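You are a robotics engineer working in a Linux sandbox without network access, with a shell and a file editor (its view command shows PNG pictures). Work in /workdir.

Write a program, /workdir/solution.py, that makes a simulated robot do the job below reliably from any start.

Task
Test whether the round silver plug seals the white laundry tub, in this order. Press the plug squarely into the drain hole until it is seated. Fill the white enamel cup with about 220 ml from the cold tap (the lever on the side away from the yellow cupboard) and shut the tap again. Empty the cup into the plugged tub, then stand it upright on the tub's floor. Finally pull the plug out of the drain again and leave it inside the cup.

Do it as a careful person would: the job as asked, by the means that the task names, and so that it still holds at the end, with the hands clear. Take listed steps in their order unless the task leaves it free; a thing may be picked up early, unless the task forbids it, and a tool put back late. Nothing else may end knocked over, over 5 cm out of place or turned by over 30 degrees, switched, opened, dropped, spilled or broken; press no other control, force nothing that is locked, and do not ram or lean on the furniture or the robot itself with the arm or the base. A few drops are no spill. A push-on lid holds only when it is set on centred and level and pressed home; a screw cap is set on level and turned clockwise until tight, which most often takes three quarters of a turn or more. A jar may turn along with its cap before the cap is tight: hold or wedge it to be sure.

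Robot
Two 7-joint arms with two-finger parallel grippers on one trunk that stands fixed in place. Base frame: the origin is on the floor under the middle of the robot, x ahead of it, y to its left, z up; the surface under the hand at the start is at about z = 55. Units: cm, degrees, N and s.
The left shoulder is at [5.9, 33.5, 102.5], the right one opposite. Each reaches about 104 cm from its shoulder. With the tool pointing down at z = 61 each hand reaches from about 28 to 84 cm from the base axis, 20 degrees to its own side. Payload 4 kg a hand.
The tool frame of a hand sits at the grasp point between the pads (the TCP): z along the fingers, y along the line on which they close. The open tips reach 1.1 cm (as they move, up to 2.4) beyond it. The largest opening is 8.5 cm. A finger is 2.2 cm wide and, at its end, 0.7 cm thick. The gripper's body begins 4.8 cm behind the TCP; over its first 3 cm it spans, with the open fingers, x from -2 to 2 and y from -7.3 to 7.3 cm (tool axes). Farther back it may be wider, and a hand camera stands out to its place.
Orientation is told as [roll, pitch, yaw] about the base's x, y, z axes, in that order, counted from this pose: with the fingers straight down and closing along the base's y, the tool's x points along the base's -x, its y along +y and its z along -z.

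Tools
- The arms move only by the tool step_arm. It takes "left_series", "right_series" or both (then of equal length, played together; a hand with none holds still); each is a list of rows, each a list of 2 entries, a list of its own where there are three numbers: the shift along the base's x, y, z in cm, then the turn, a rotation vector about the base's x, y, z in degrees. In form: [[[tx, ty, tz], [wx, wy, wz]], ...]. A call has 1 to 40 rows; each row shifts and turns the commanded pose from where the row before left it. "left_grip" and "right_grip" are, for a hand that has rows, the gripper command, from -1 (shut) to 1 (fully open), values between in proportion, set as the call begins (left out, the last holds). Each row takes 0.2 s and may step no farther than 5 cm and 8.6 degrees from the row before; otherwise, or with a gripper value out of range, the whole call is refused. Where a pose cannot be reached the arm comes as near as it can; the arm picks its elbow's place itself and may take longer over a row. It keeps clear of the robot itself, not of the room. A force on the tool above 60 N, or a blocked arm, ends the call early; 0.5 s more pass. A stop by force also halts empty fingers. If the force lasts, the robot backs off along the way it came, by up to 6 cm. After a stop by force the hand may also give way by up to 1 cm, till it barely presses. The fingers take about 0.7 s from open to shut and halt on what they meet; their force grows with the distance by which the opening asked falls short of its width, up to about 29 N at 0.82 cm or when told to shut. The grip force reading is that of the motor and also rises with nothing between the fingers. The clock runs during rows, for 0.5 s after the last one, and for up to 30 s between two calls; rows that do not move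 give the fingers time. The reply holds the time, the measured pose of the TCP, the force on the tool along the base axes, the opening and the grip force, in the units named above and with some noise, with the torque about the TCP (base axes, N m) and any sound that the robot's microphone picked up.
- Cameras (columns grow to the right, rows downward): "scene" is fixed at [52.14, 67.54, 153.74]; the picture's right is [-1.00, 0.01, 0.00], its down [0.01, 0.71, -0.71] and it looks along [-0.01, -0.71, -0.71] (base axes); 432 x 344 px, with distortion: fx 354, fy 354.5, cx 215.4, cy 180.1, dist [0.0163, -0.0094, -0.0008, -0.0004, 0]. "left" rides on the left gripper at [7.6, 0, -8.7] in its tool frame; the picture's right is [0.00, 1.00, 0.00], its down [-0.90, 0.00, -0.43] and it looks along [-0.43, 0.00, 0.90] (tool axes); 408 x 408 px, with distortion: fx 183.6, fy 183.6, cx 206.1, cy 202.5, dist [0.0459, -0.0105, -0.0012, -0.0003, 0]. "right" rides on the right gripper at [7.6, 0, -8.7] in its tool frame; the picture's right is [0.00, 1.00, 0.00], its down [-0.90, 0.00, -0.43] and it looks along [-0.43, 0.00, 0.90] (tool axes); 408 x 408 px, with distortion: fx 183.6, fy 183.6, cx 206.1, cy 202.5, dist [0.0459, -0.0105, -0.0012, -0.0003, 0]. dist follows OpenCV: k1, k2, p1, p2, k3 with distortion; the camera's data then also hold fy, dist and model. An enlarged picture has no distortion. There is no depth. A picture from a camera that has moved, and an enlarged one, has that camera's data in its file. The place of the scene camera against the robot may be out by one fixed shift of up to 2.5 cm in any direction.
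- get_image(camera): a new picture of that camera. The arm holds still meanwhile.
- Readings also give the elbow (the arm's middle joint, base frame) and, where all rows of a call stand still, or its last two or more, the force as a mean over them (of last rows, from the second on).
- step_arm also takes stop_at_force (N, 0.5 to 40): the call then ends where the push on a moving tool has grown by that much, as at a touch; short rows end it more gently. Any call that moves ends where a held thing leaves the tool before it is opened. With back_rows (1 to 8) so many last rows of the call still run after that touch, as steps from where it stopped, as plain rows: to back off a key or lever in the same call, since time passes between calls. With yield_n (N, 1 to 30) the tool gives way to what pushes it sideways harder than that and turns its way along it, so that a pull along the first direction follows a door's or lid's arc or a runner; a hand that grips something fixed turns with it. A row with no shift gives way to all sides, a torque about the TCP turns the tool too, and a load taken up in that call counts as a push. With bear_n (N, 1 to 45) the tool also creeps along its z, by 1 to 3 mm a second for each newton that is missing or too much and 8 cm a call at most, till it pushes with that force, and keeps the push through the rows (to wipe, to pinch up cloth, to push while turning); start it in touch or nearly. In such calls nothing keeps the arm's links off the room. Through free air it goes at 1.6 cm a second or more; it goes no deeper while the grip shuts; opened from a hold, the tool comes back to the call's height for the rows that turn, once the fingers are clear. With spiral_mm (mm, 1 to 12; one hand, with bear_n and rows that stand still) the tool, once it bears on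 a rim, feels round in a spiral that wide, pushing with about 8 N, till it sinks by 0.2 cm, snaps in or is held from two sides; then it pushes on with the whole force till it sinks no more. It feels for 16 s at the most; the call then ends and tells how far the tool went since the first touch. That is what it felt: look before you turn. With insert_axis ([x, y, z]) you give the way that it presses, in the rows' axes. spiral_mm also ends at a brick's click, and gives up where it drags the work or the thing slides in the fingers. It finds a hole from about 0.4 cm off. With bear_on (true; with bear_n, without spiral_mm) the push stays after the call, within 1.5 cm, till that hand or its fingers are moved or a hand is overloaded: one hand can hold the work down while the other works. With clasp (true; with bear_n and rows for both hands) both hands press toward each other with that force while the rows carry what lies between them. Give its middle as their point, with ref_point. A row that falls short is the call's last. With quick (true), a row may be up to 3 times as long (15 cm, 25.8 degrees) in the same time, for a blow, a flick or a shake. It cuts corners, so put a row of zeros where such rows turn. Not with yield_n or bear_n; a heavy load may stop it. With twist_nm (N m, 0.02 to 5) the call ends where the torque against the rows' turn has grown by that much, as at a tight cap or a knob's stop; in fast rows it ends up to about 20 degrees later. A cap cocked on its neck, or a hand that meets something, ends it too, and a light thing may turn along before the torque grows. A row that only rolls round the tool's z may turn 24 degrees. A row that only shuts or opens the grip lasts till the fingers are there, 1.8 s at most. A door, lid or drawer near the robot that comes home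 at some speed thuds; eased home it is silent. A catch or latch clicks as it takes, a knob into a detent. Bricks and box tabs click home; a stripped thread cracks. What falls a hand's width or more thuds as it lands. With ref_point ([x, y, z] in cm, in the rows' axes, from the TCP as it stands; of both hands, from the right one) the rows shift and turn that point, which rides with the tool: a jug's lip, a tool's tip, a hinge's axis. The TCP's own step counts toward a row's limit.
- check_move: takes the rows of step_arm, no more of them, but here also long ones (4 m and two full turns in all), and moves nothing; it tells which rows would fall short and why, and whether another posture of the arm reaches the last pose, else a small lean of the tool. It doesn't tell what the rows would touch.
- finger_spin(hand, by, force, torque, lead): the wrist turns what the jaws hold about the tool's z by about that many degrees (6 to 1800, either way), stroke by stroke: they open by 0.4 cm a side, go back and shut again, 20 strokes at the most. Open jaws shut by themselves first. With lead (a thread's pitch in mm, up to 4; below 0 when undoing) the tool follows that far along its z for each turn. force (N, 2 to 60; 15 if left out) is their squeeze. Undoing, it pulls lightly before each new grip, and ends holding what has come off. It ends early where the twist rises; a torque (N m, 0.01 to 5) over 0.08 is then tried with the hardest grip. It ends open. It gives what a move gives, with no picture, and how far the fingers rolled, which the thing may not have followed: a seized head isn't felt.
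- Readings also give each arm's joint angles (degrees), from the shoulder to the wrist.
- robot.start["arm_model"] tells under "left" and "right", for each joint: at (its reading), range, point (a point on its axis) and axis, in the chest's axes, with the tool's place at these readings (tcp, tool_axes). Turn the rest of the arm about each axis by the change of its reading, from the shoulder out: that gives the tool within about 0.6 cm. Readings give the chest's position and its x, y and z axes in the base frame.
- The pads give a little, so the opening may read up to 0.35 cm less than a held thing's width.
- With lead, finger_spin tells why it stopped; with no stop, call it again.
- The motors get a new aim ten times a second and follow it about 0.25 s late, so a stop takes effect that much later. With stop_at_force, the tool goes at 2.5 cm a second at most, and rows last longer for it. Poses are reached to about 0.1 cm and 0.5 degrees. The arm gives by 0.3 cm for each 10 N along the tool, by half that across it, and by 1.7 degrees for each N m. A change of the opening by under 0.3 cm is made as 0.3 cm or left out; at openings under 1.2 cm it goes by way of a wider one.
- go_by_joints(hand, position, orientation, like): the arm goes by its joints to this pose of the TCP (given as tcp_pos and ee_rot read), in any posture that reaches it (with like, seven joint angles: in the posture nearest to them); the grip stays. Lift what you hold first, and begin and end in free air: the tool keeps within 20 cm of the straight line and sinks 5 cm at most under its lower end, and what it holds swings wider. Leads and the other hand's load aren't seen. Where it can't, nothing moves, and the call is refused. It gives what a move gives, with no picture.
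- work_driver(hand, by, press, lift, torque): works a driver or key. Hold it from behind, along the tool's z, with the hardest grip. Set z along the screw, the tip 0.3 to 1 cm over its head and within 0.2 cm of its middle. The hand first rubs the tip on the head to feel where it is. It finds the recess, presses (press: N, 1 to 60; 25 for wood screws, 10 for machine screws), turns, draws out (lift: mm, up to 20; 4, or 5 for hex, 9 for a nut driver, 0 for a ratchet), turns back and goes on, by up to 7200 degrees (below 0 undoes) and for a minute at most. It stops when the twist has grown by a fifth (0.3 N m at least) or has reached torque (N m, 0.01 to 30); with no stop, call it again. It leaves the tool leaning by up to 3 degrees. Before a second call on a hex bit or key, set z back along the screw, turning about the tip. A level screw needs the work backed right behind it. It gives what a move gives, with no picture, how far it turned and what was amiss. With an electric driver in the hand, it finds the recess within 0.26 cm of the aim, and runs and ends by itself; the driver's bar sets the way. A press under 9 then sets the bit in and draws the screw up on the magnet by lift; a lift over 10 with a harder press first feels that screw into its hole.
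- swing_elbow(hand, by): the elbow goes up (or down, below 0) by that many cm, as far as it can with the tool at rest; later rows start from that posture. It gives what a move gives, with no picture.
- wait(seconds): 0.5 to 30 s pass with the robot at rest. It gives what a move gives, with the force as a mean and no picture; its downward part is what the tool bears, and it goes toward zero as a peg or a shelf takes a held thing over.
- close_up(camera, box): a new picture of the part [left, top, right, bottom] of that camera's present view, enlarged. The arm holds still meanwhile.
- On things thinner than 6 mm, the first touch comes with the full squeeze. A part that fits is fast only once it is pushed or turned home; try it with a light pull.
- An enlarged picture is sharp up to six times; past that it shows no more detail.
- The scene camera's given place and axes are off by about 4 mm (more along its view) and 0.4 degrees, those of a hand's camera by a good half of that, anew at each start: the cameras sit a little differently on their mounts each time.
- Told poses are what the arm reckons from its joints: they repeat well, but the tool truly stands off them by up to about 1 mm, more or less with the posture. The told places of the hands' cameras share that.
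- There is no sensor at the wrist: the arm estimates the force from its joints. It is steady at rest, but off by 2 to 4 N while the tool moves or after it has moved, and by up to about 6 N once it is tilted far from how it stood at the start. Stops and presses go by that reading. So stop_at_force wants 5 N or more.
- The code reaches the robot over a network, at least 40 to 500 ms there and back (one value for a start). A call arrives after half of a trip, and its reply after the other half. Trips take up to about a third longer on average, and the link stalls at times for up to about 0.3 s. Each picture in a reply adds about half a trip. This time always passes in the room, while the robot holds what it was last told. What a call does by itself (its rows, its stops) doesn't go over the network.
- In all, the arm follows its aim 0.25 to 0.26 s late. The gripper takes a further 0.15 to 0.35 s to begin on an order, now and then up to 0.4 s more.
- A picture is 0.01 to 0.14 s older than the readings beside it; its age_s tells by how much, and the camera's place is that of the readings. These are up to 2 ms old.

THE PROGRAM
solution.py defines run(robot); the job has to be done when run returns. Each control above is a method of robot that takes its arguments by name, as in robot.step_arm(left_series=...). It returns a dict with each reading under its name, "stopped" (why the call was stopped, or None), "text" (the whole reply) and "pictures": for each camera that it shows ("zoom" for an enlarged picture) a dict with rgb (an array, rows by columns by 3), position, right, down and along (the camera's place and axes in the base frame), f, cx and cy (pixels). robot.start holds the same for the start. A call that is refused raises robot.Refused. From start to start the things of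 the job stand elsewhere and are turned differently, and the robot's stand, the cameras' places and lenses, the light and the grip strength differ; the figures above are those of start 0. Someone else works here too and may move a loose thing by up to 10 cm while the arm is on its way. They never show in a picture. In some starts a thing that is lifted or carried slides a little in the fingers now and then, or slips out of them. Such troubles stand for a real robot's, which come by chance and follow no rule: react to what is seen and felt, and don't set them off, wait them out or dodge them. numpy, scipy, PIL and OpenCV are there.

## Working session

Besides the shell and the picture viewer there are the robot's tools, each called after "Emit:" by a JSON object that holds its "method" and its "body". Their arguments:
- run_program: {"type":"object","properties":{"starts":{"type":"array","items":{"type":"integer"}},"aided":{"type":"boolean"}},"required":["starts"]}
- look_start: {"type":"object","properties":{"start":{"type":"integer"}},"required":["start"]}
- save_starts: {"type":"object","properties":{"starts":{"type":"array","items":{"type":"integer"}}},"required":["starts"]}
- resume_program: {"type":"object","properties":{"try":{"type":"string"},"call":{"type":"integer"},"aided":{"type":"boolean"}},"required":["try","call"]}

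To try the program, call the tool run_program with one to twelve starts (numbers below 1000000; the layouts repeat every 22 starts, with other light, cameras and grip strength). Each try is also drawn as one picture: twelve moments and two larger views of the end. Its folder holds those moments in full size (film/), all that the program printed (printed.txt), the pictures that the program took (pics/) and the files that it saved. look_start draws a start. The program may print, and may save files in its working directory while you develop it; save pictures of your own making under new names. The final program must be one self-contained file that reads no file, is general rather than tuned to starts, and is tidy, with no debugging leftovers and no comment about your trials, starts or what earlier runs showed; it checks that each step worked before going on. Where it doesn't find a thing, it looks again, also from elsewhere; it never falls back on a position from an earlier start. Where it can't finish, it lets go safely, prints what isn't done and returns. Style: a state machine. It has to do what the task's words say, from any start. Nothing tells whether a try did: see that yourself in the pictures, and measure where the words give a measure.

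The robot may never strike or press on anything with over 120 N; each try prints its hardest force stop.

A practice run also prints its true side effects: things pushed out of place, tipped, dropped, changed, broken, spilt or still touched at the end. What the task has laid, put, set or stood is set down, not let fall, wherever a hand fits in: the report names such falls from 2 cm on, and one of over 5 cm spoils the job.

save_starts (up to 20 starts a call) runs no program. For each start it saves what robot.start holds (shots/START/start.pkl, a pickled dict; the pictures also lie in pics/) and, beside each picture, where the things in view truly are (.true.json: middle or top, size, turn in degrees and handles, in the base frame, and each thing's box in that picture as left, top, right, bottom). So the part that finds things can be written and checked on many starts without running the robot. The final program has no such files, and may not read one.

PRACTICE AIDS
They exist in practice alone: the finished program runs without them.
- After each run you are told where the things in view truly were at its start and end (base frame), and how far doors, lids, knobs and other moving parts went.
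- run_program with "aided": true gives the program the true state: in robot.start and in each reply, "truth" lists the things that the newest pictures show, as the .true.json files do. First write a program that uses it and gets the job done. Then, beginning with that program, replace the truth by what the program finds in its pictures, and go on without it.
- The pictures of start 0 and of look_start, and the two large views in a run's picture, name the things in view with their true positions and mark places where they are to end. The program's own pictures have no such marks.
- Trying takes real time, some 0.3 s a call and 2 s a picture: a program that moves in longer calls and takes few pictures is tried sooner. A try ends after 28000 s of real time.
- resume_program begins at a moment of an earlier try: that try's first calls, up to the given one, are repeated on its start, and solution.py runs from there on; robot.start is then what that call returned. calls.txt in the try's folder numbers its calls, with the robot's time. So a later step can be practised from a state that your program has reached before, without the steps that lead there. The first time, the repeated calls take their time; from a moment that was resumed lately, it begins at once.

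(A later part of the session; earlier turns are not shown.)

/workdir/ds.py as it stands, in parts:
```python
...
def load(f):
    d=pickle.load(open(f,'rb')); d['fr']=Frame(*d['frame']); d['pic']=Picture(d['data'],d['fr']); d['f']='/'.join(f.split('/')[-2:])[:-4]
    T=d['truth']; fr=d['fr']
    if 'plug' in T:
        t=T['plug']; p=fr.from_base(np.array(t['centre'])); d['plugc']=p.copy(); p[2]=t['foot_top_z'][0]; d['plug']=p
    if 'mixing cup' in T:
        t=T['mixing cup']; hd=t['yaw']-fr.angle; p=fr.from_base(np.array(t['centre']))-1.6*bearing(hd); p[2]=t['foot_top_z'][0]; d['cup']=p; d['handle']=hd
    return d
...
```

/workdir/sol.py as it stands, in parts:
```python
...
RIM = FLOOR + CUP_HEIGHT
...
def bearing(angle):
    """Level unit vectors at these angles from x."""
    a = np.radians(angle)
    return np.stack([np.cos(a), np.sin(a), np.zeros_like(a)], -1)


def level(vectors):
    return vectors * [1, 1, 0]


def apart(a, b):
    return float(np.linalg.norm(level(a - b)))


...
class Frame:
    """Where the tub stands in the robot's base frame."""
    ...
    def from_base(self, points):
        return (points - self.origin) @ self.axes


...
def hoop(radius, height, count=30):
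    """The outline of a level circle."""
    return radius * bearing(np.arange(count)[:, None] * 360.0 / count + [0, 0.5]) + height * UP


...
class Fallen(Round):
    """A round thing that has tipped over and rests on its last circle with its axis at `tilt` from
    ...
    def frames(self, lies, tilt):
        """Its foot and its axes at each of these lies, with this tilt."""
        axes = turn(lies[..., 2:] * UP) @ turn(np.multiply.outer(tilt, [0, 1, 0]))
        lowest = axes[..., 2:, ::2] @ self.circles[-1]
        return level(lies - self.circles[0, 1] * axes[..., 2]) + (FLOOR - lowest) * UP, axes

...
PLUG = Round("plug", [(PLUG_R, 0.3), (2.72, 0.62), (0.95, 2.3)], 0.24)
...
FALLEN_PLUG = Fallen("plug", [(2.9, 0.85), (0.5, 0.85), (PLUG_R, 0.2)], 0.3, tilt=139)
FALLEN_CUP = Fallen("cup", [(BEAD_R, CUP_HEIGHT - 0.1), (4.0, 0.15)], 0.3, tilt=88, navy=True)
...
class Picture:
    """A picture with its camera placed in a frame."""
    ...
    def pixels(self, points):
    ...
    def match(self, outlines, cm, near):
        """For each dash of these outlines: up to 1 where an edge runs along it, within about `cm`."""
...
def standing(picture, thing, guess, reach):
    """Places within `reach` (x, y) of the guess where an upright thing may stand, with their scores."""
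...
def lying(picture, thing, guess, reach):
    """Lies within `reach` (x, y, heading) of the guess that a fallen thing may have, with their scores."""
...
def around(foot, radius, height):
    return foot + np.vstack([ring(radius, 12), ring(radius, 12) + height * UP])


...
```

```bash
cd /workdir && for s in 150 153; do echo == $s; grep -A12 "engage pick_up" runs/032_start$s/log.txt | grep -v -E "SEEK|spot|take_view|STATE check" | cut -c1-200; done; cat > g2.py <<'E'
import sys,pickle,glob
from sol import *
ims=[]
for a in sys.argv[1:]:
    s,n=a.split(':'); f=glob.glob('runs/%s/%03d_[nw]*.pkl'%(s if '_' in s else '032_start'+s,int(n)))[0]; d=pickle.load(open(f,'rb')); p=Picture(d['data'],Frame(*d['frame']))
    th=FALLEN_PLUG if 'plug' in f else FALLEN_CUP
    im=cv2.resize(d['data']['rgb'][...,::-1].copy(),None,fx=1,fy=1); 
    for lie,col in((d['guess'],(0,255,0)),(d['found'][0][0],(0,0,255))):
        ft,ax=th.frames(lie,th.tilt)
        for u in p.pixels(th.outline[:,:,0].reshape(-1,3)@ax.T+ft): cv2.circle(im,tuple(int(x) for x in u),1,col,-1)
    cv2.putText(im,a,(5,20),0,.6,(255,0,0),2); ims.append(im)
while len(ims)%4: ims.append(ims[0]*0)
cv2.imwrite('v/a.png',np.vstack([np.hstack(ims[i:i+4]) for i in range(0,len(ims),4)]))
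E
python3 g2.py 158:68 158:75 158:192 158:231 152:404 158:153 150:222 150:282 153:224 153:263 150:338 153:348
```

```text
== 150
  engage pick_up right #221 cpu 0.4 key [   2.3   -18.88   66.7  -179.92   20.25 -140.9 ] q [ 10.  80.  -5.  27.   1.  93. 129.]
  lying cup #222 [  2.15 -16.28 -37.97] q 0.57 true [ -1.66 -14.84  58.5 ] -114 88 
   #223 t468 r [  0.7  -19.09  61.95] F [0.1 0.8 1.3] w 2.99 {'stop_at_force': 10}  
   #224 t470 r [  0.83 -19.07  62.14] F [-0.4 -0.3  2.6] w 0.36   
   #225 t472 r [  0.7  -19.01  61.96] F [-0.9 -0.2 -0.4] w 2.99   
SETBACK check_plug the fingers missed the cup #225
STATE recover t472 #225 ('plug', array([-0.  ,  0.46, 55.  ]), 0) ('cup', array([ -3.87, -15.83,  58.5 ]), 88)
   #226 t476 r [  0.72 -19.05  70.99] F [-1.5 -0.6 -0.2] w 2.99 {'stop_at_force': 15}  
--
  engage pick_up right #281 cpu 2.8 key [   1.32  -17.7    66.78 -146.57   22.47 -134.33] q [  14.   83.  -23.   24. -152.  -98.  -36.]
  lying cup #282 [  0.2  -15.41  -9.17] q 0.58 true [ -3.87 -15.83  58.5 ] -86 88 
   #283 t565 r [  0.37 -18.42  62.17] F [-0.9  0.6  0.6] w 2.99 {'stop_at_force': 10}  
   #284 t566 r [  0.38 -18.4   62.21] F [-1.3  1.3  2. ] w 0.36   
   #285 t568 r [  0.37 -18.4   62.2 ] F [-1.4  1.1  0.2] w 2.99   
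SETBACK check_plug the fingers missed the cup #285
STATE recover t568 #285 ('plug', array([-0.  ,  0.46, 55.  ]), 0) ('cup', array([ -5.58, -18.32,  58.4 ]), 88)
   #286 t573 r [  2.87 -16.73  71.55] F [-0.5  0.2 -1.9] w 2.99 {'stop_at_force': 15}  
   #287 t574 r [  2.88 -16.76  71.56] F [-0.3  0.3 -1.9] w 1.48   
--
  engage pick_up left #337 cpu 1.8 key [  -0.23  -13.47   65.63 -105.7    50.65   58.65] q [ 29.  84.  32.  49. -89.  79.   5.]
  lying cup #338 [ -2.35 -14.93  29.92] q 0.55 true [ -5.58 -18.32  58.4 ] -46 88 
   #339 t655 l [ -1.24 -16.58  62.37] F [ 0.3 -1.9  0.7] w 2.96 {'stop_at_force': 10}  
   #340 t656 l [ -1.08 -16.55  62.67] F [ 0.6 -2.4  3. ] w 0.59   
   #341 t658 l [ -1.39 -16.64  68.19] F [ 0.6 -2.1 -2.6] w 0.59   
   #342 t666 l [  6.76 -16.58  68.81] F [-1.6 -3.4 -2. ] w 0.59   
   #343 t670 l [  6.82 -16.59  65.23] F [-2.4 -2.8  0.6] w 0.59 {'stop_at_force': 6} stopped in row 15 (left hand): the force on the tool changed by as much as was asked; the  
   #344 t671 l [  6.82 -16.59  65.23] F [-2.  -3.  -0.1] w 2.99   
   #345 t672 l [  6.85 -16.62  65.65] F [-1.1 -3.5 -0.9] w 2.99   
   #346 t675 l [ 2.78 -9.41 71.39] F [-1.8 -5.3 -1.7] w 2.99   
SETBACK check_plug the cup had fallen over #346
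STATE recover t675 #346 ('plug', array([-0.  ,  0.46, 55.  ]), 0) ('cup', array([ 10.48, -15.61,  55.  ]), 0)
== 153
  engage pick_up left #223 cpu 1.1 key [ -0.2  -18.99  66.95 -35.8   33.35 115.54] q [   1.   64.  -12.   78. -112.  -43.    2.]
  lying cup #224 [   1.58  -18.17 -154.43] q 0.64 true [  5.57 -17.45  58.5 ] -78 88 
   #225 t452 l [  1.99 -20.35  62.86] F [-0.1 -0.4  0.6] w 2.99 {'stop_at_force': 10}  
   #226 t454 l [  2.   -20.33  62.82] F [-0.2 -0.3  0.8] w 0.41   
   #227 t455 l [  2.   -20.32  62.81] F [-0.2 -0.4  0.7] w 2.99   
SETBACK check_plug the fingers missed the cup #227
STATE recover t455 #227 ('plug', array([-1.88,  3.03, 55.  ]), 0) ('cup', array([  7.27, -18.35,  58.5 ]), 88)
   #228 t460 l [ -1.77 -17.82  71.54] F [-0.5 -0.1  0.3] w 2.99 {'stop_at_force': 15}  
   #229 t462 l [ -1.75 -17.82  71.59] F [-0.4 -0.   0.2] w 1.5   
--
  engage pick_up left #262 cpu 1.6 key [  1.9  -18.02  66.86 -52.32  31.24 119.78] q [  -0.   59.   -2.   90. -104.  -22.   12.]
  lying cup #263 [  3.34 -17.4  181.99] q 0.62 true [  7.27 -18.35  58.5 ] -103 88 
   #264 t508 l [  2.84 -19.74  62.52] F [-0.8  0.8  0.5] w 2.99 {'stop_at_force': 10}  
   #265 t510 l [  2.85 -19.81  62.68] F [-0.1  0.6  2.9] w 0.44   
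   #266 t512 l [  2.87 -19.79  62.58] F [-0.2  1.   0.4] w 2.99   
SETBACK check_plug the fingers missed the cup #266
STATE recover t512 #266 ('plug', array([-1.88,  3.03, 55.  ]), 0) ('cup', array([  8.37, -19.34,  58.5 ]), 88)
   #267 t516 l [  1.63 -18.06  71.98] F [-0.8  0.4 -0.2] w 2.99 {'stop_at_force': 15}  
   #268 t518 l [  1.62 -18.06  71.95] F [-0.9  0.4 -0.2] w 1.5   
--
  engage pick_up left #307 cpu 1.6 key [ -4.84 -15.94  65.79 -44.73  35.15 -38.33] q [32. 65. 33. 91. 10. 12. 66.]
  lying cup #308 [  0.09 -14.45 154.47] q 0.29 true [  8.37 -19.34  58.5 ] -119 88 
SETBACK check_plug the fallen cup is not where it was #308
STATE recover t570 #308 ('plug', array([-1.88,  3.03, 55.  ]), 0) ('cup', array([  8.37, -19.34,  58.5 ]), 88)
   #309 t572 l [ -6.86 -13.92  69.84] F [ 0.1  1.7 -0.2] w 1.5   
--
  engage pick_up left #347 cpu 1.9 key [  3.02 -13.9   64.69  -2.94  39.11  16.06] q [  19.   75.   22.   61. -158.  -55.  -97.]
  lying cup #348 [  5.49 -17.14 166.06] q 0.53 true [  8.37 -19.34  58.5 ] -119 88 
   #349 t627 l [  6.29 -13.79  60.75] F [-1.  -0.5  0.9] w 2.99 {'stop_at_force': 10}  
   #350 t629 l [  6.29 -13.81  60.88] F [-0.4 -0.3  1.5] w 0.95   
   #351 t631 l [  6.27 -13.79  66.71] F [-1.   0.5 -0.6] w 0.95   
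   #352 t639 l [ 6.22  8.72 68.41] F [-1.  -0.8 -0.1] w 0.95   
   #353 t642 l [ 6.18 13.95 68.71] F [-0.9 -1.   1. ] w 0.95   
   #354 t646 l [ 6.14 13.93 63.48] F [ 0.6 -1.   0.9] w 0.95 {'stop_at_force': 6} stopped in row 20 (left hand): the force on the tool changed by as much as was asked; the  
   #355 t648 l [ 6.14 13.93 63.48] F [ 0.7 -1.   2. ] w 2.99   
   #356 t648 l [ 6.15 13.94 63.9 ] F [ 0.8 -1.   1.5] w 2.99   
   #357 t651 l [ 2.25  7.33 70.26] F [0.9 0.6 1.1] w 2.99   
SETBACK check_plug the cup had fallen over #357
STATE recover t651 #357 ('plug', array([-1.88,  3.03, 55.  ]), 0) ('cup', array([ 3.72, 16.42, 55.  ]), 0)
```

View /workdir/v/a.png

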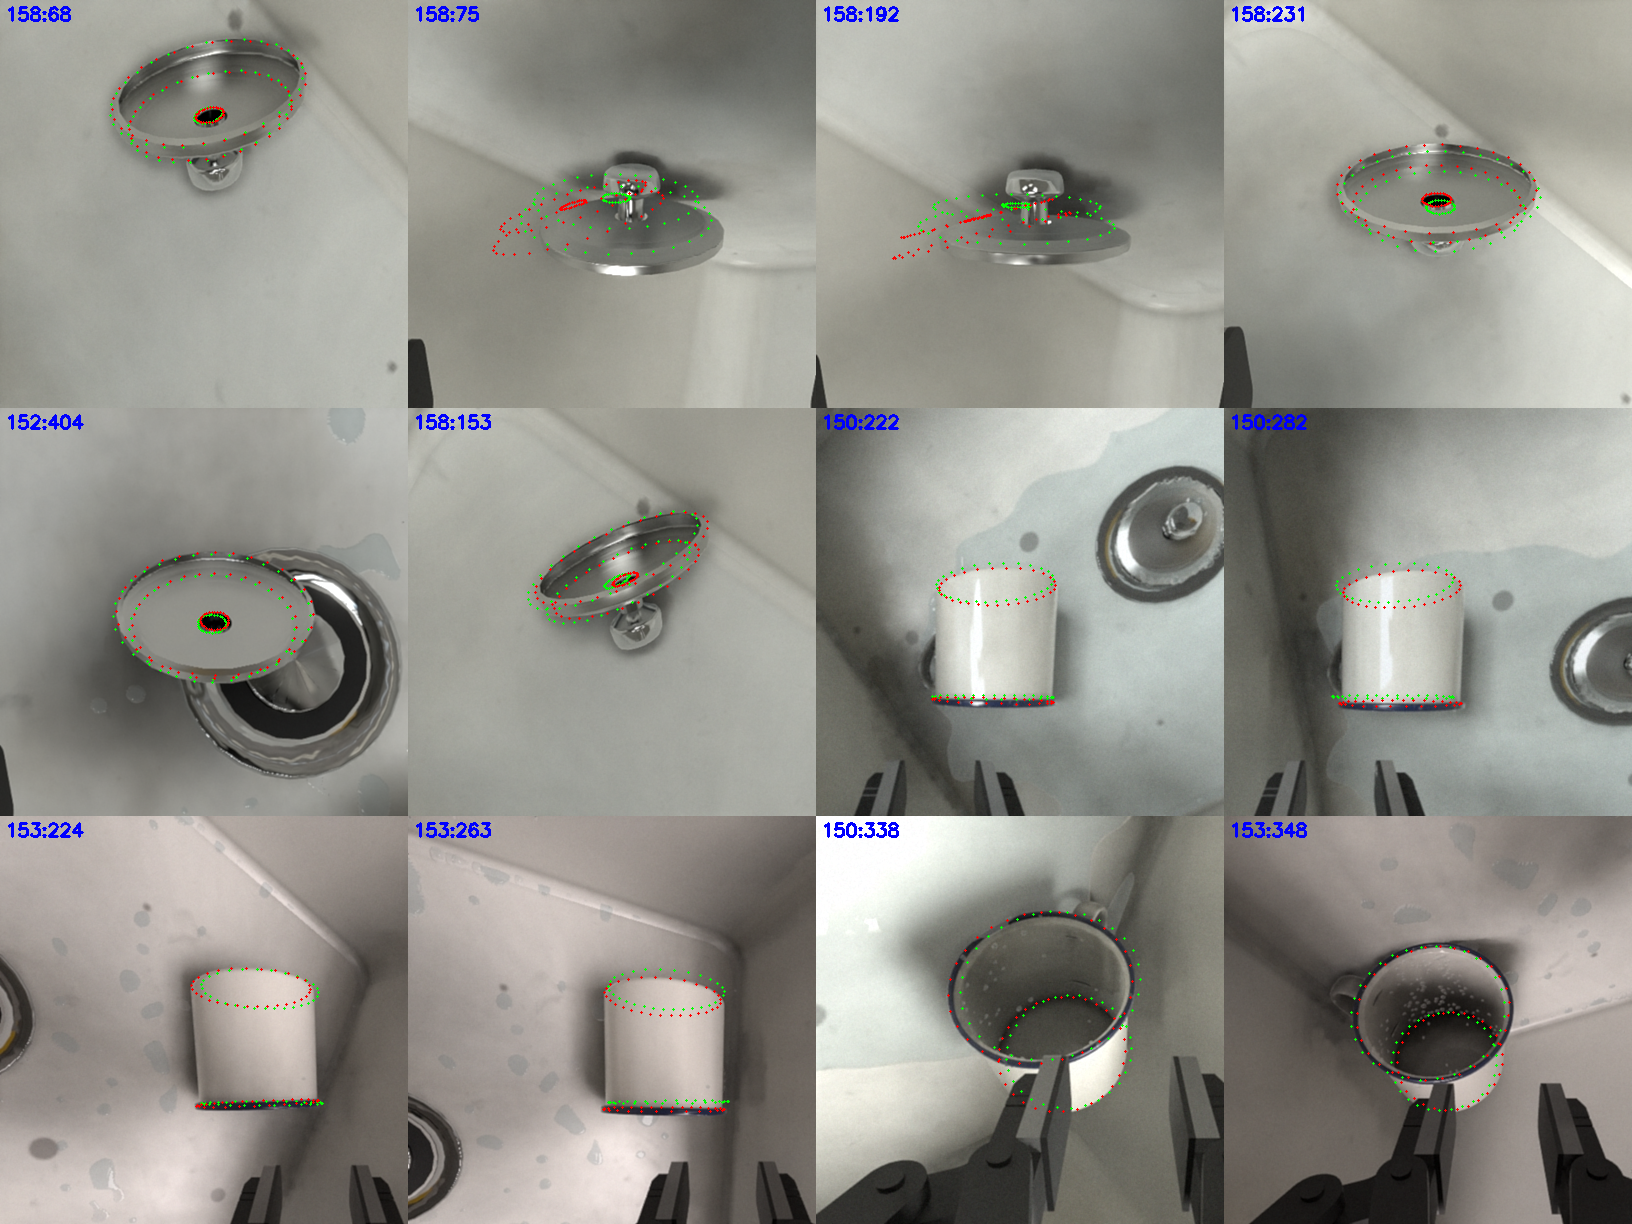

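```bash
cd /workdir && cat > g3.py <<'E'
import glob,pickle,sys,time
from sol import *
np.set_printoptions(precision=2,suppress=True)
def cases():
    for f in sorted(glob.glob('runs/03[02-9]_start*/*plug.pkl')):
        k=f.split('_')[-1][:4]
        if k not in('near','spot','seek','wide'): continue
        d=pickle.load(open(f,'rb')); t=d['truth'].get('plug')
        if not t or not 130<t['tilt']<145 or t['n']!=d['n']: continue
        fr=Frame(*d['frame']); c=fr.from_base(np.array(t['centre'])); hd=fr.from_base(np.array(t['handles'][0]))-c
        if abs(c[2]-56.7)>0.3: continue
        p=Picture(d['data'],fr); u=p.pixels(around(c,4,0))
        if u.min()<0 or u.max()>408: continue
        yield f[5:],k,p,c,np.degrees(np.arctan2(hd[1],hd[0])),d
if __name__=='__main__':
    P=Fallen('plug',[(3.35,0.0),(0.5,0.6),(3.4,0.6)],0.3,139)
    R=np.arange(0.2,3.8,0.025);Z=np.arange(-0.6,3.2,0.05); M=[]
    for f,k,p,c,h,d in cases():
        if k in('seek','wide'): continue
        g=np.r_[(c-0.89*bearing(h))[:2],h]
        l,q=lying(p,P,g,(0.6,0.6,20))[0]; ft,ax=P.frames(l,139); eye=(p.position-ft)@ax
        print(f,l-g,'%.2f'%q,'eye elev %.0f'%np.degrees(np.arcsin(eye[2]/np.linalg.norm(eye))))
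        if q>0.3: M.append(p.match(np.array([[hoop(r,z,60) for r in R] for z in Z])@ax.T+ft,0.03,c).mean(-1))
    S=np.mean(M,0); print(len(M)); Pk=(S>=ndimage.maximum_filter(S,7))&(S>0.07)
    for i,j in zip(*np.nonzero(Pk)): print('r %.2f z %.2f s %.2f'%(R[j],Z[i],S[i,j]))
E
python3 g3.py
```

```text
030_start125/060_spotplug.pkl [-0.26 -0.32 -5.31] 0.41 eye elev -62
030_start125/065_spotplug.pkl [ 0.47 -0.31  0.47] 0.46 eye elev -41
030_start125/084_spotplug.pkl [  0.7    0.22 -14.96] 0.42 eye elev -57
030_start125/089_spotplug.pkl [-0.21 -0.22  0.41] 0.50 eye elev -42
030_start125/108_spotplug.pkl [ 0.72  0.   -7.43] 0.43 eye elev -55
030_start125/114_spotplug.pkl [-0.01 -0.39  0.92] 0.48 eye elev -40
030_start125/131_spotplug.pkl [ 0.6  -0.19 -0.99] 0.43 eye elev -54
030_start125/137_spotplug.pkl [ 0.25 -0.34 -5.45] 0.40 eye elev -41
030_start125/155_spotplug.pkl [  0.25  -0.34 -11.75] 0.39 eye elev -58
030_start125/160_spotplug.pkl [ 0.31 -0.28 -5.5 ] 0.43 eye elev -41
030_start125/178_spotplug.pkl [ 0.51 -0.28  0.66] 0.46 eye elev -50
030_start125/183_spotplug.pkl [ 0.23 -0.38 -1.74] 0.47 eye elev -67
030_start130/046_spotplug.pkl [-0.1  -0.4  -1.79] 0.50 eye elev -34
030_start130/071_spotplug.pkl [-0.39 -0.22 -0.92] 0.43 eye elev -26
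030_start130/077_spotplug.pkl [-0.11  0.14 -1.95] 0.49 eye elev -38
030_start130/100_spotplug.pkl [-0.42 -0.1   4.7 ] 0.44 eye elev -27
030_start130/130_spotplug.pkl [-0.38 -0.17 -1.62] 0.45 eye elev -31
030_start130/158_spotplug.pkl [ 0.14 -0.14  0.47] 0.47 eye elev -29
030_start132/275_spotplug.pkl [ 0.   -0.12 -4.16] 0.47 eye elev -52
030_start132/276_spotplug.pkl [-0.02 -0.1  -4.16] 0.51 eye elev -52
030_start132/282_spotplug.pkl [ 0.09 -0.13 -2.86] 0.52 eye elev -56
030_start132/298_spotplug.pkl [-0.01 -0.12 -3.86] 0.50 eye elev -54
030_start132/299_spotplug.pkl [ 0.   -0.12 -4.03] 0.57 eye elev -54
030_start132/304_spotplug.pkl [ 0.04 -0.11 -0.59] 0.49 eye elev -37
030_start132/322_spotplug.pkl [-0.01 -0.11 -4.13] 0.64 eye elev -58
030_start132/324_spotplug.pkl [-0.01 -0.13 -2.65] 0.61 eye elev -58
030_start132/328_spotplug.pkl [ 0.01 -0.05 -4.34] 0.44 eye elev -37
030_start132/347_spotplug.pkl [-0.01 -0.14 -8.05] 0.50 eye elev -48
030_start132/349_spotplug.pkl [ 0.   -0.14 -6.23] 0.52 eye elev -48
030_start132/352_spotplug.pkl [-0.1   0.05  3.83] 0.39 eye elev -34
030_start132/371_spotplug.pkl [-0.02 -0.08 -2.97] 0.47 eye elev -50
030_start132/372_spotplug.pkl [-0.02 -0.08 -3.98] 0.52 eye elev -50
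030_start132/376_spotplug.pkl [  0.03   0.01 -12.25] 0.51 eye elev -39
030_start132/395_spotplug.pkl [-0.06 -0.14 -3.2 ] 0.60 eye elev -53
030_start132/397_spotplug.pkl [  0.02  -0.19 -15.32] 0.55 eye elev -51
030_start132/401_spotplug.pkl [ 0.05 -0.11 -6.73] 0.46 eye elev -38
030_start134/082_spotplug.pkl [ 0.01 -0.31 -3.73] 0.49 eye elev -69
030_start134/091_spotplug.pkl [ 0.2  -0.44 18.93] 0.52 eye elev -76
030_start134/110_spotplug.pkl [ 0.31 -0.21  7.56] 0.41 eye elev -67
030_start134/115_spotplug.pkl [ 0.39 -0.04  9.88] 0.39 eye elev -53
030_start134/133_spotplug.pkl [0.28 0.02 2.08] 0.40 eye elev -67
030_start134/138_spotplug.pkl [ 0.27 -0.31  4.49] 0.47 eye elev -80
030_start134/156_spotplug.pkl [ 0.32 -0.32 11.75] 0.45 eye elev -71
030_start134/161_spotplug.pkl [ 0.35 -0.04 -2.86] 0.41 eye elev -58
030_start134/179_spotplug.pkl [ 0.32 -0.08  5.48] 0.41 eye elev -66
030_start134/184_spotplug.pkl [-0.12 -0.42  0.92] 0.52 eye elev -81
032_start152/368_spotplug.pkl [ 0.07 -0.15 -5.9 ] 0.42 eye elev -34
032_start152/374_spotplug.pkl [ 0.23 -0.3  -3.11] 0.52 eye elev -38
032_start152/393_nearplug.pkl [-0.09 -0.17 -9.39] 0.51 eye elev -47
032_start152/394_nearplug.pkl [-0.03 -0.18 -3.43] 0.51 eye elev -47
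032_start152/404_nearplug.pkl [ 0.05 -0.17 -2.54] 0.45 eye elev -38
032_start158/075_nearplug.pkl [ 0.79  0.92 -3.94] 0.21 eye elev 23
032_start158/106_nearplug.pkl [-0.2  -0.67  5.97] 0.28 eye elev -16
032_start158/153_nearplug.pkl [-0.25 -0.71  6.46] 0.28 eye elev -15
032_start158/165_spotplug.pkl [ 0.28 -0.38  1.92] 0.31 eye elev -24
032_start158/184_nearplug.pkl [-0.01 -0.55  8.34] 0.39 eye elev -25
032_start158/192_nearplug.pkl [ 1.    0.86 15.24] 0.23 eye elev 8
032_start158/231_nearplug.pkl [ 0.12 -0.26 -7.45] 0.40 eye elev -25
54
r 3.17 z -0.15 s 0.41
r 3.35 z 0.00 s 0.42
r 3.22 z 0.10 s 0.37
r 3.40 z 0.25 s 0.39
r 2.72 z 0.55 s 0.28
r 0.50 z 0.60 s 0.59
r 0.45 z 1.30 s 0.09
r 0.65 z 2.10 s 0.07
```

```bash
cd /workdir && cat > g4.py <<'E'
from g3 import *
C=[c for c in cases() if c[1] in('near','spot')]; C=[c for i,c in enumerate(C) if '032' in c[0] or i%3==0]
NEG=[]
for f in sorted(glob.glob('runs/032_start*/*nearplug.pkl')):
    d=pickle.load(open(f,'rb')); t=d['truth'].get('plug'); fr=Frame(*d['frame']); c=fr.from_base(np.array(t['centre']))
    if t['tilt']>100 and apart(c,d['guess'])<5: continue
    NEG.append((Picture(d['data'],fr),d['guess']))
NEG=NEG[::2]
for circles in eval(sys.argv[1]):
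    P=Fallen('plug',circles,0.3,139); P.circles[-1]=3.4,0.6; rng=np.random.default_rng(0); out=[]
    for f,k,p,c,h,d in C:
        g=np.r_[(c+(circles[0][1]-1.35)*0.656*bearing(h))[:2],h]
        l,q=lying(p,P,g+rng.uniform(-1,1,3)*[.7,.7,10],(1.8,1.8,27))[0]; out.append((q,apart(l,g),f[9:16]))
    print(circles); print(' pos',' '.join('%.2f/%.1f'%o[:2] for o in out))
    r=[(lying(p,P,g,(1.8,1.8,27))[0]) for p,g in NEG]
    print(' drain',np.sort([q for l,q in r if np.hypot(*l[:2])<2.5])[::-1][:8],'other',np.sort([q for l,q in r if np.hypot(*l[:2])>=2.5])[::-1][:8],flush=True)
print([o[2] for o in out])
E
(timeout 560 python3 g4.py "[[(3.35,0),(0.5,0.6),(3.4,0.25)],[(3.35,0),(0.5,0.6),(0.95,2.3),(3.4,0.25)],[(3.35,0),(0.5,0.6)]]" > d1.txt 2>&1 & timeout 560 python3 g4.py "[[(3.35,0),(3.18,-0.1),(0.5,0.6),(2.72,0.58),(3.4,0.25)],[(3.35,0),(0.5,0.6),(0.42,0.62),(3.4,0.25)],[(3.35,0),(0.5,0.6),(3.4,0.6)]]" > d2.txt 2>&1; wait); cat d1.txt d2.txt
```

```text
[(3.35, 0), (0.5, 0.6), (3.4, 0.25)]
 pos 0.47/0.4 0.66/0.3 0.60/0.6 0.66/0.5 0.62/0.4 0.60/0.4 0.59/0.1 0.56/0.1 0.70/0.1 0.67/0.1 0.59/0.1 0.66/0.2 0.49/0.4 0.50/0.4 0.40/0.5 0.57/0.4 0.63/0.2 0.63/0.4 0.62/0.2 0.70/0.2 0.64/0.2 0.27/0.3 0.39/0.8 0.32/0.8 0.46/0.5 0.47/0.6 0.28/2.8 0.55/0.2
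 drain [0.47 0.43 0.42 0.42 0.41 0.41 0.39 0.37] other [0.3  0.27 0.25 0.25 0.25 0.24 0.24 0.24]
[(3.35, 0), (0.5, 0.6), (0.95, 2.3), (3.4, 0.25)]
 pos 0.37/0.4 0.52/0.3 0.45/0.6 0.52/0.5 0.48/0.4 0.56/0.4 0.43/0.1 0.42/0.1 0.54/0.1 0.51/0.1 0.44/0.1 0.51/0.2 0.37/0.4 0.37/0.4 0.33/0.4 0.41/0.4 0.48/0.2 0.46/0.4 0.49/0.2 0.54/0.2 0.51/0.2 0.30/0.2 0.39/0.8 0.33/0.8 0.42/0.5 0.47/0.6 0.24/1.7 0.47/0.3
 drain [0.37 0.37 0.36 0.35 0.35 0.34 0.34 0.32] other [0.25 0.22 0.22 0.21 0.21 0.21 0.2  0.2 ]
[(3.35, 0), (0.5, 0.6)]
 pos 0.47/0.4 0.62/0.3 0.52/0.7 0.61/0.5 0.66/0.4 0.64/0.4 0.63/0.1 0.60/0.1 0.79/0.1 0.70/0.1 0.55/0.1 0.69/0.2 0.57/0.4 0.47/0.4 0.45/0.5 0.51/0.4 0.64/0.1 0.67/0.4 0.68/0.2 0.71/0.2 0.67/0.2 0.28/1.7 0.50/1.0 0.37/0.9 0.49/0.5 0.50/0.7 0.36/2.8 0.57/0.3
 drain [0.52 0.45 0.44 0.4  0.4  0.39 0.36 0.36] other [0.31 0.29 0.28 0.28 0.28 0.28 0.26 0.25]
['125/060', '125/089', '125/131', '125/160', '130/046', '130/100', '132/275', '132/298', '132/322', '132/347', '132/371', '132/395', '134/082', '134/115', '134/156', '134/184', '152/368', '152/374', '152/393', '152/394', '152/404', '158/075', '158/106', '158/153', '158/165', '158/184', '158/192', '158/231']
[(3.35, 0), (3.18, -0.1), (0.5, 0.6), (2.72, 0.58), (3.4, 0.25)]
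 pos 0.50/0.4 0.57/0.3 0.58/0.6 0.58/0.5 0.47/0.4 0.48/0.4 0.56/0.1 0.52/0.1 0.61/0.1 0.57/0.1 0.50/0.1 0.61/0.2 0.49/0.4 0.47/0.4 0.49/0.3 0.57/0.4 0.52/0.1 0.52/0.3 0.61/0.1 0.60/0.2 0.53/0.2 0.29/0.3 0.37/0.7 0.39/0.7 0.42/0.5 0.43/0.6 0.23/2.8 0.50/0.3
 drain [0.43 0.4  0.38 0.36 0.36 0.36 0.33 0.32] other [0.27 0.24 0.24 0.23 0.23 0.23 0.22 0.21]
[(3.35, 0), (0.5, 0.6), (0.42, 0.62), (3.4, 0.25)]
 pos 0.40/0.4 0.55/0.3 0.48/0.8 0.61/0.6 0.59/0.4 0.59/0.4 0.49/0.1 0.48/0.2 0.62/0.1 0.61/0.1 0.52/0.1 0.58/0.2 0.43/0.4 0.40/0.4 0.37/0.4 0.44/0.4 0.63/0.2 0.61/0.4 0.57/0.1 0.55/0.2 0.62/0.2 0.33/1.5 0.43/0.7 0.32/0.7 0.51/0.5 0.51/0.6 0.35/3.0 0.59/0.3
 drain [0.53 0.43 0.39 0.39 0.37 0.36 0.35 0.33] other [0.27 0.27 0.26 0.26 0.23 0.23 0.23 0.22]
[(3.35, 0), (0.5, 0.6), (3.4, 0.6)]
 pos 0.41/0.4 0.44/0.3 0.43/0.6 0.47/0.5 0.50/0.4 0.44/0.4 0.48/0.1 0.50/0.1 0.60/0.1 0.53/0.1 0.44/0.1 0.56/0.2 0.50/0.3 0.40/0.4 0.39/0.5 0.52/0.4 0.43/0.1 0.46/0.4 0.51/0.2 0.51/0.2 0.47/0.2 0.21/1.2 0.33/1.0 0.28/0.7 0.36/0.5 0.37/0.7 0.32/2.5 0.40/0.3
 drain [0.43 0.42 0.4  0.39 0.39 0.37 0.36 0.35] other [0.26 0.26 0.23 0.23 0.22 0.22 0.22 0.22]
['125/060', '125/089', '125/131', '125/160', '130/046', '130/100', '132/275', '132/298', '132/322', '132/347', '132/371', '132/395', '134/082', '134/115', '134/156', '134/184', '152/368', '152/374', '152/393', '152/394', '152/404', '158/075', '158/106', '158/153', '158/165', '158/184', '158/192', '158/231']
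```

```bash
cd /workdir && cat > g5.py <<'E'
import glob,pickle,sys,time
from sol import *
np.set_printoptions(precision=2,suppress=True)
neg=[];ims=[]
for f in sorted(glob.glob('runs/03[02]_start*/*_spotcup.pkl')+glob.glob('runs/032_start15[26]/*plug.pkl')):
    d=pickle.load(open(f,'rb')); t=d['truth'].get('plug'); c=d['truth'].get('mixing cup')
    if not c or not t or c['tilt']>5: continue
    fr=Frame(*d['frame']); pl=fr.from_base(np.array(t['centre'])); cup=fr.from_base(np.array(c['centre']))-1.6*bearing(c['yaw']-fr.angle); cup[2]=RIM
    p=Picture(d['data'],fr); u=p.pixels(around(cup,5,0))
    if u.min()<0 or u.max()>408 or abs(c['centre'][2]-59)>0.3: continue
    on=abs(pl[2]-64.3)<0.2 and t['n']==d['n']
    if not on and ('spotplug' in f or 'seek' in f or 'wide' in f or apart(pl,cup)<3): continue
    l,q=standing(p,PLUG,cup,(6,6))[0]
    if on:
        print(f[9:],'q %.2f'%q,'err',level(l-pl),'off',level(pl-cup),'handle',bearing(c['yaw']-fr.angle))
        if 'spot' in f or 'near' in f: ims.append(d['data']['rgb'][...,::-1])
    else: neg.append(q)
print(len(neg),np.sort(neg)[::-1][:25])
ims=ims[::max(1,len(ims)//4)][:4]; cv2.imwrite('v/a.png',np.hstack(ims))
E
timeout 570 python3 g5.py | awk 'NR%4==0 || NR>1000 || !/pkl/'
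```

```text
start152/258_spotplug.pkl q 0.61 err [ 0.14 -0.19 -0.  ] off [0.07 3.75 0.  ] handle [ 0.91 -0.41  0.  ]
start152/280_seekplug.pkl q 0.50 err [-0.02 -0.11 -0.  ] off [0.07 3.75 0.  ] handle [ 0.91 -0.41  0.  ]
start152/304_wideplug.pkl q 0.53 err [-0.02 -0.07 -0.  ] off [0.07 3.75 0.  ] handle [ 0.91 -0.41  0.  ]
start152/327_seekplug.pkl q 0.54 err [ 0.07 -0.09 -0.  ] off [0.07 3.75 0.  ] handle [ 0.91 -0.41  0.  ]
start152/346_seekplug.pkl q 0.16 err [-3.87 -9.4  -0.  ] off [0.07 3.75 0.  ] handle [ 0.91 -0.41  0.  ]
start156/077_seekplug.pkl q 0.39 err [ 0.74  0.47 -0.  ] off [3.42 2.31 0.  ] handle [1.   0.02 0.  ]
start156/096_wideplug.pkl q 0.53 err [ 0.51  0.51 -0.  ] off [3.42 2.31 0.  ] handle [1.   0.02 0.  ]
start156/111_spotplug.pkl q 0.41 err [ 0.53 -0.29 -0.  ] off [3.42 2.31 0.  ] handle [1.   0.02 0.  ]
start156/132_seekplug.pkl q 0.51 err [ 0.39  0.53 -0.  ] off [3.42 2.31 0.  ] handle [1.   0.02 0.  ]
start156/154_seekplug.pkl q 0.44 err [-0.18 -0.   -0.  ] off [3.42 2.31 0.  ] handle [1.   0.02 0.  ]
start156/164_seekplug.pkl q 0.24 err [-7.92 -8.9  -0.  ] off [3.42 2.31 0.  ] handle [1.   0.02 0.  ]
start156/201_seekplug.pkl q 0.54 err [-0.04  0.57 -0.  ] off [3.42 2.31 0.  ] handle [1.   0.02 0.  ]
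start156/224_wideplug.pkl q 0.57 err [ 0.2   0.57 -0.  ] off [3.42 2.31 0.  ] handle [1.   0.02 0.  ]
start156/246_spotplug.pkl q 0.48 err [-0.13  0.4  -0.  ] off [3.42 2.31 0.  ] handle [1.   0.02 0.  ]
start156/262_wideplug.pkl q 0.49 err [ 0.74  0.47 -0.  ] off [3.42 2.31 0.  ] handle [1.   0.02 0.  ]
424 [0.32 0.32 0.32 0.32 0.32 0.32 0.32 0.32 0.31 0.31 0.31 0.31 0.31 0.31
 0.3  0.3  0.3  0.3  0.3  0.3  0.29 0.29 0.29 0.29 0.29]
```

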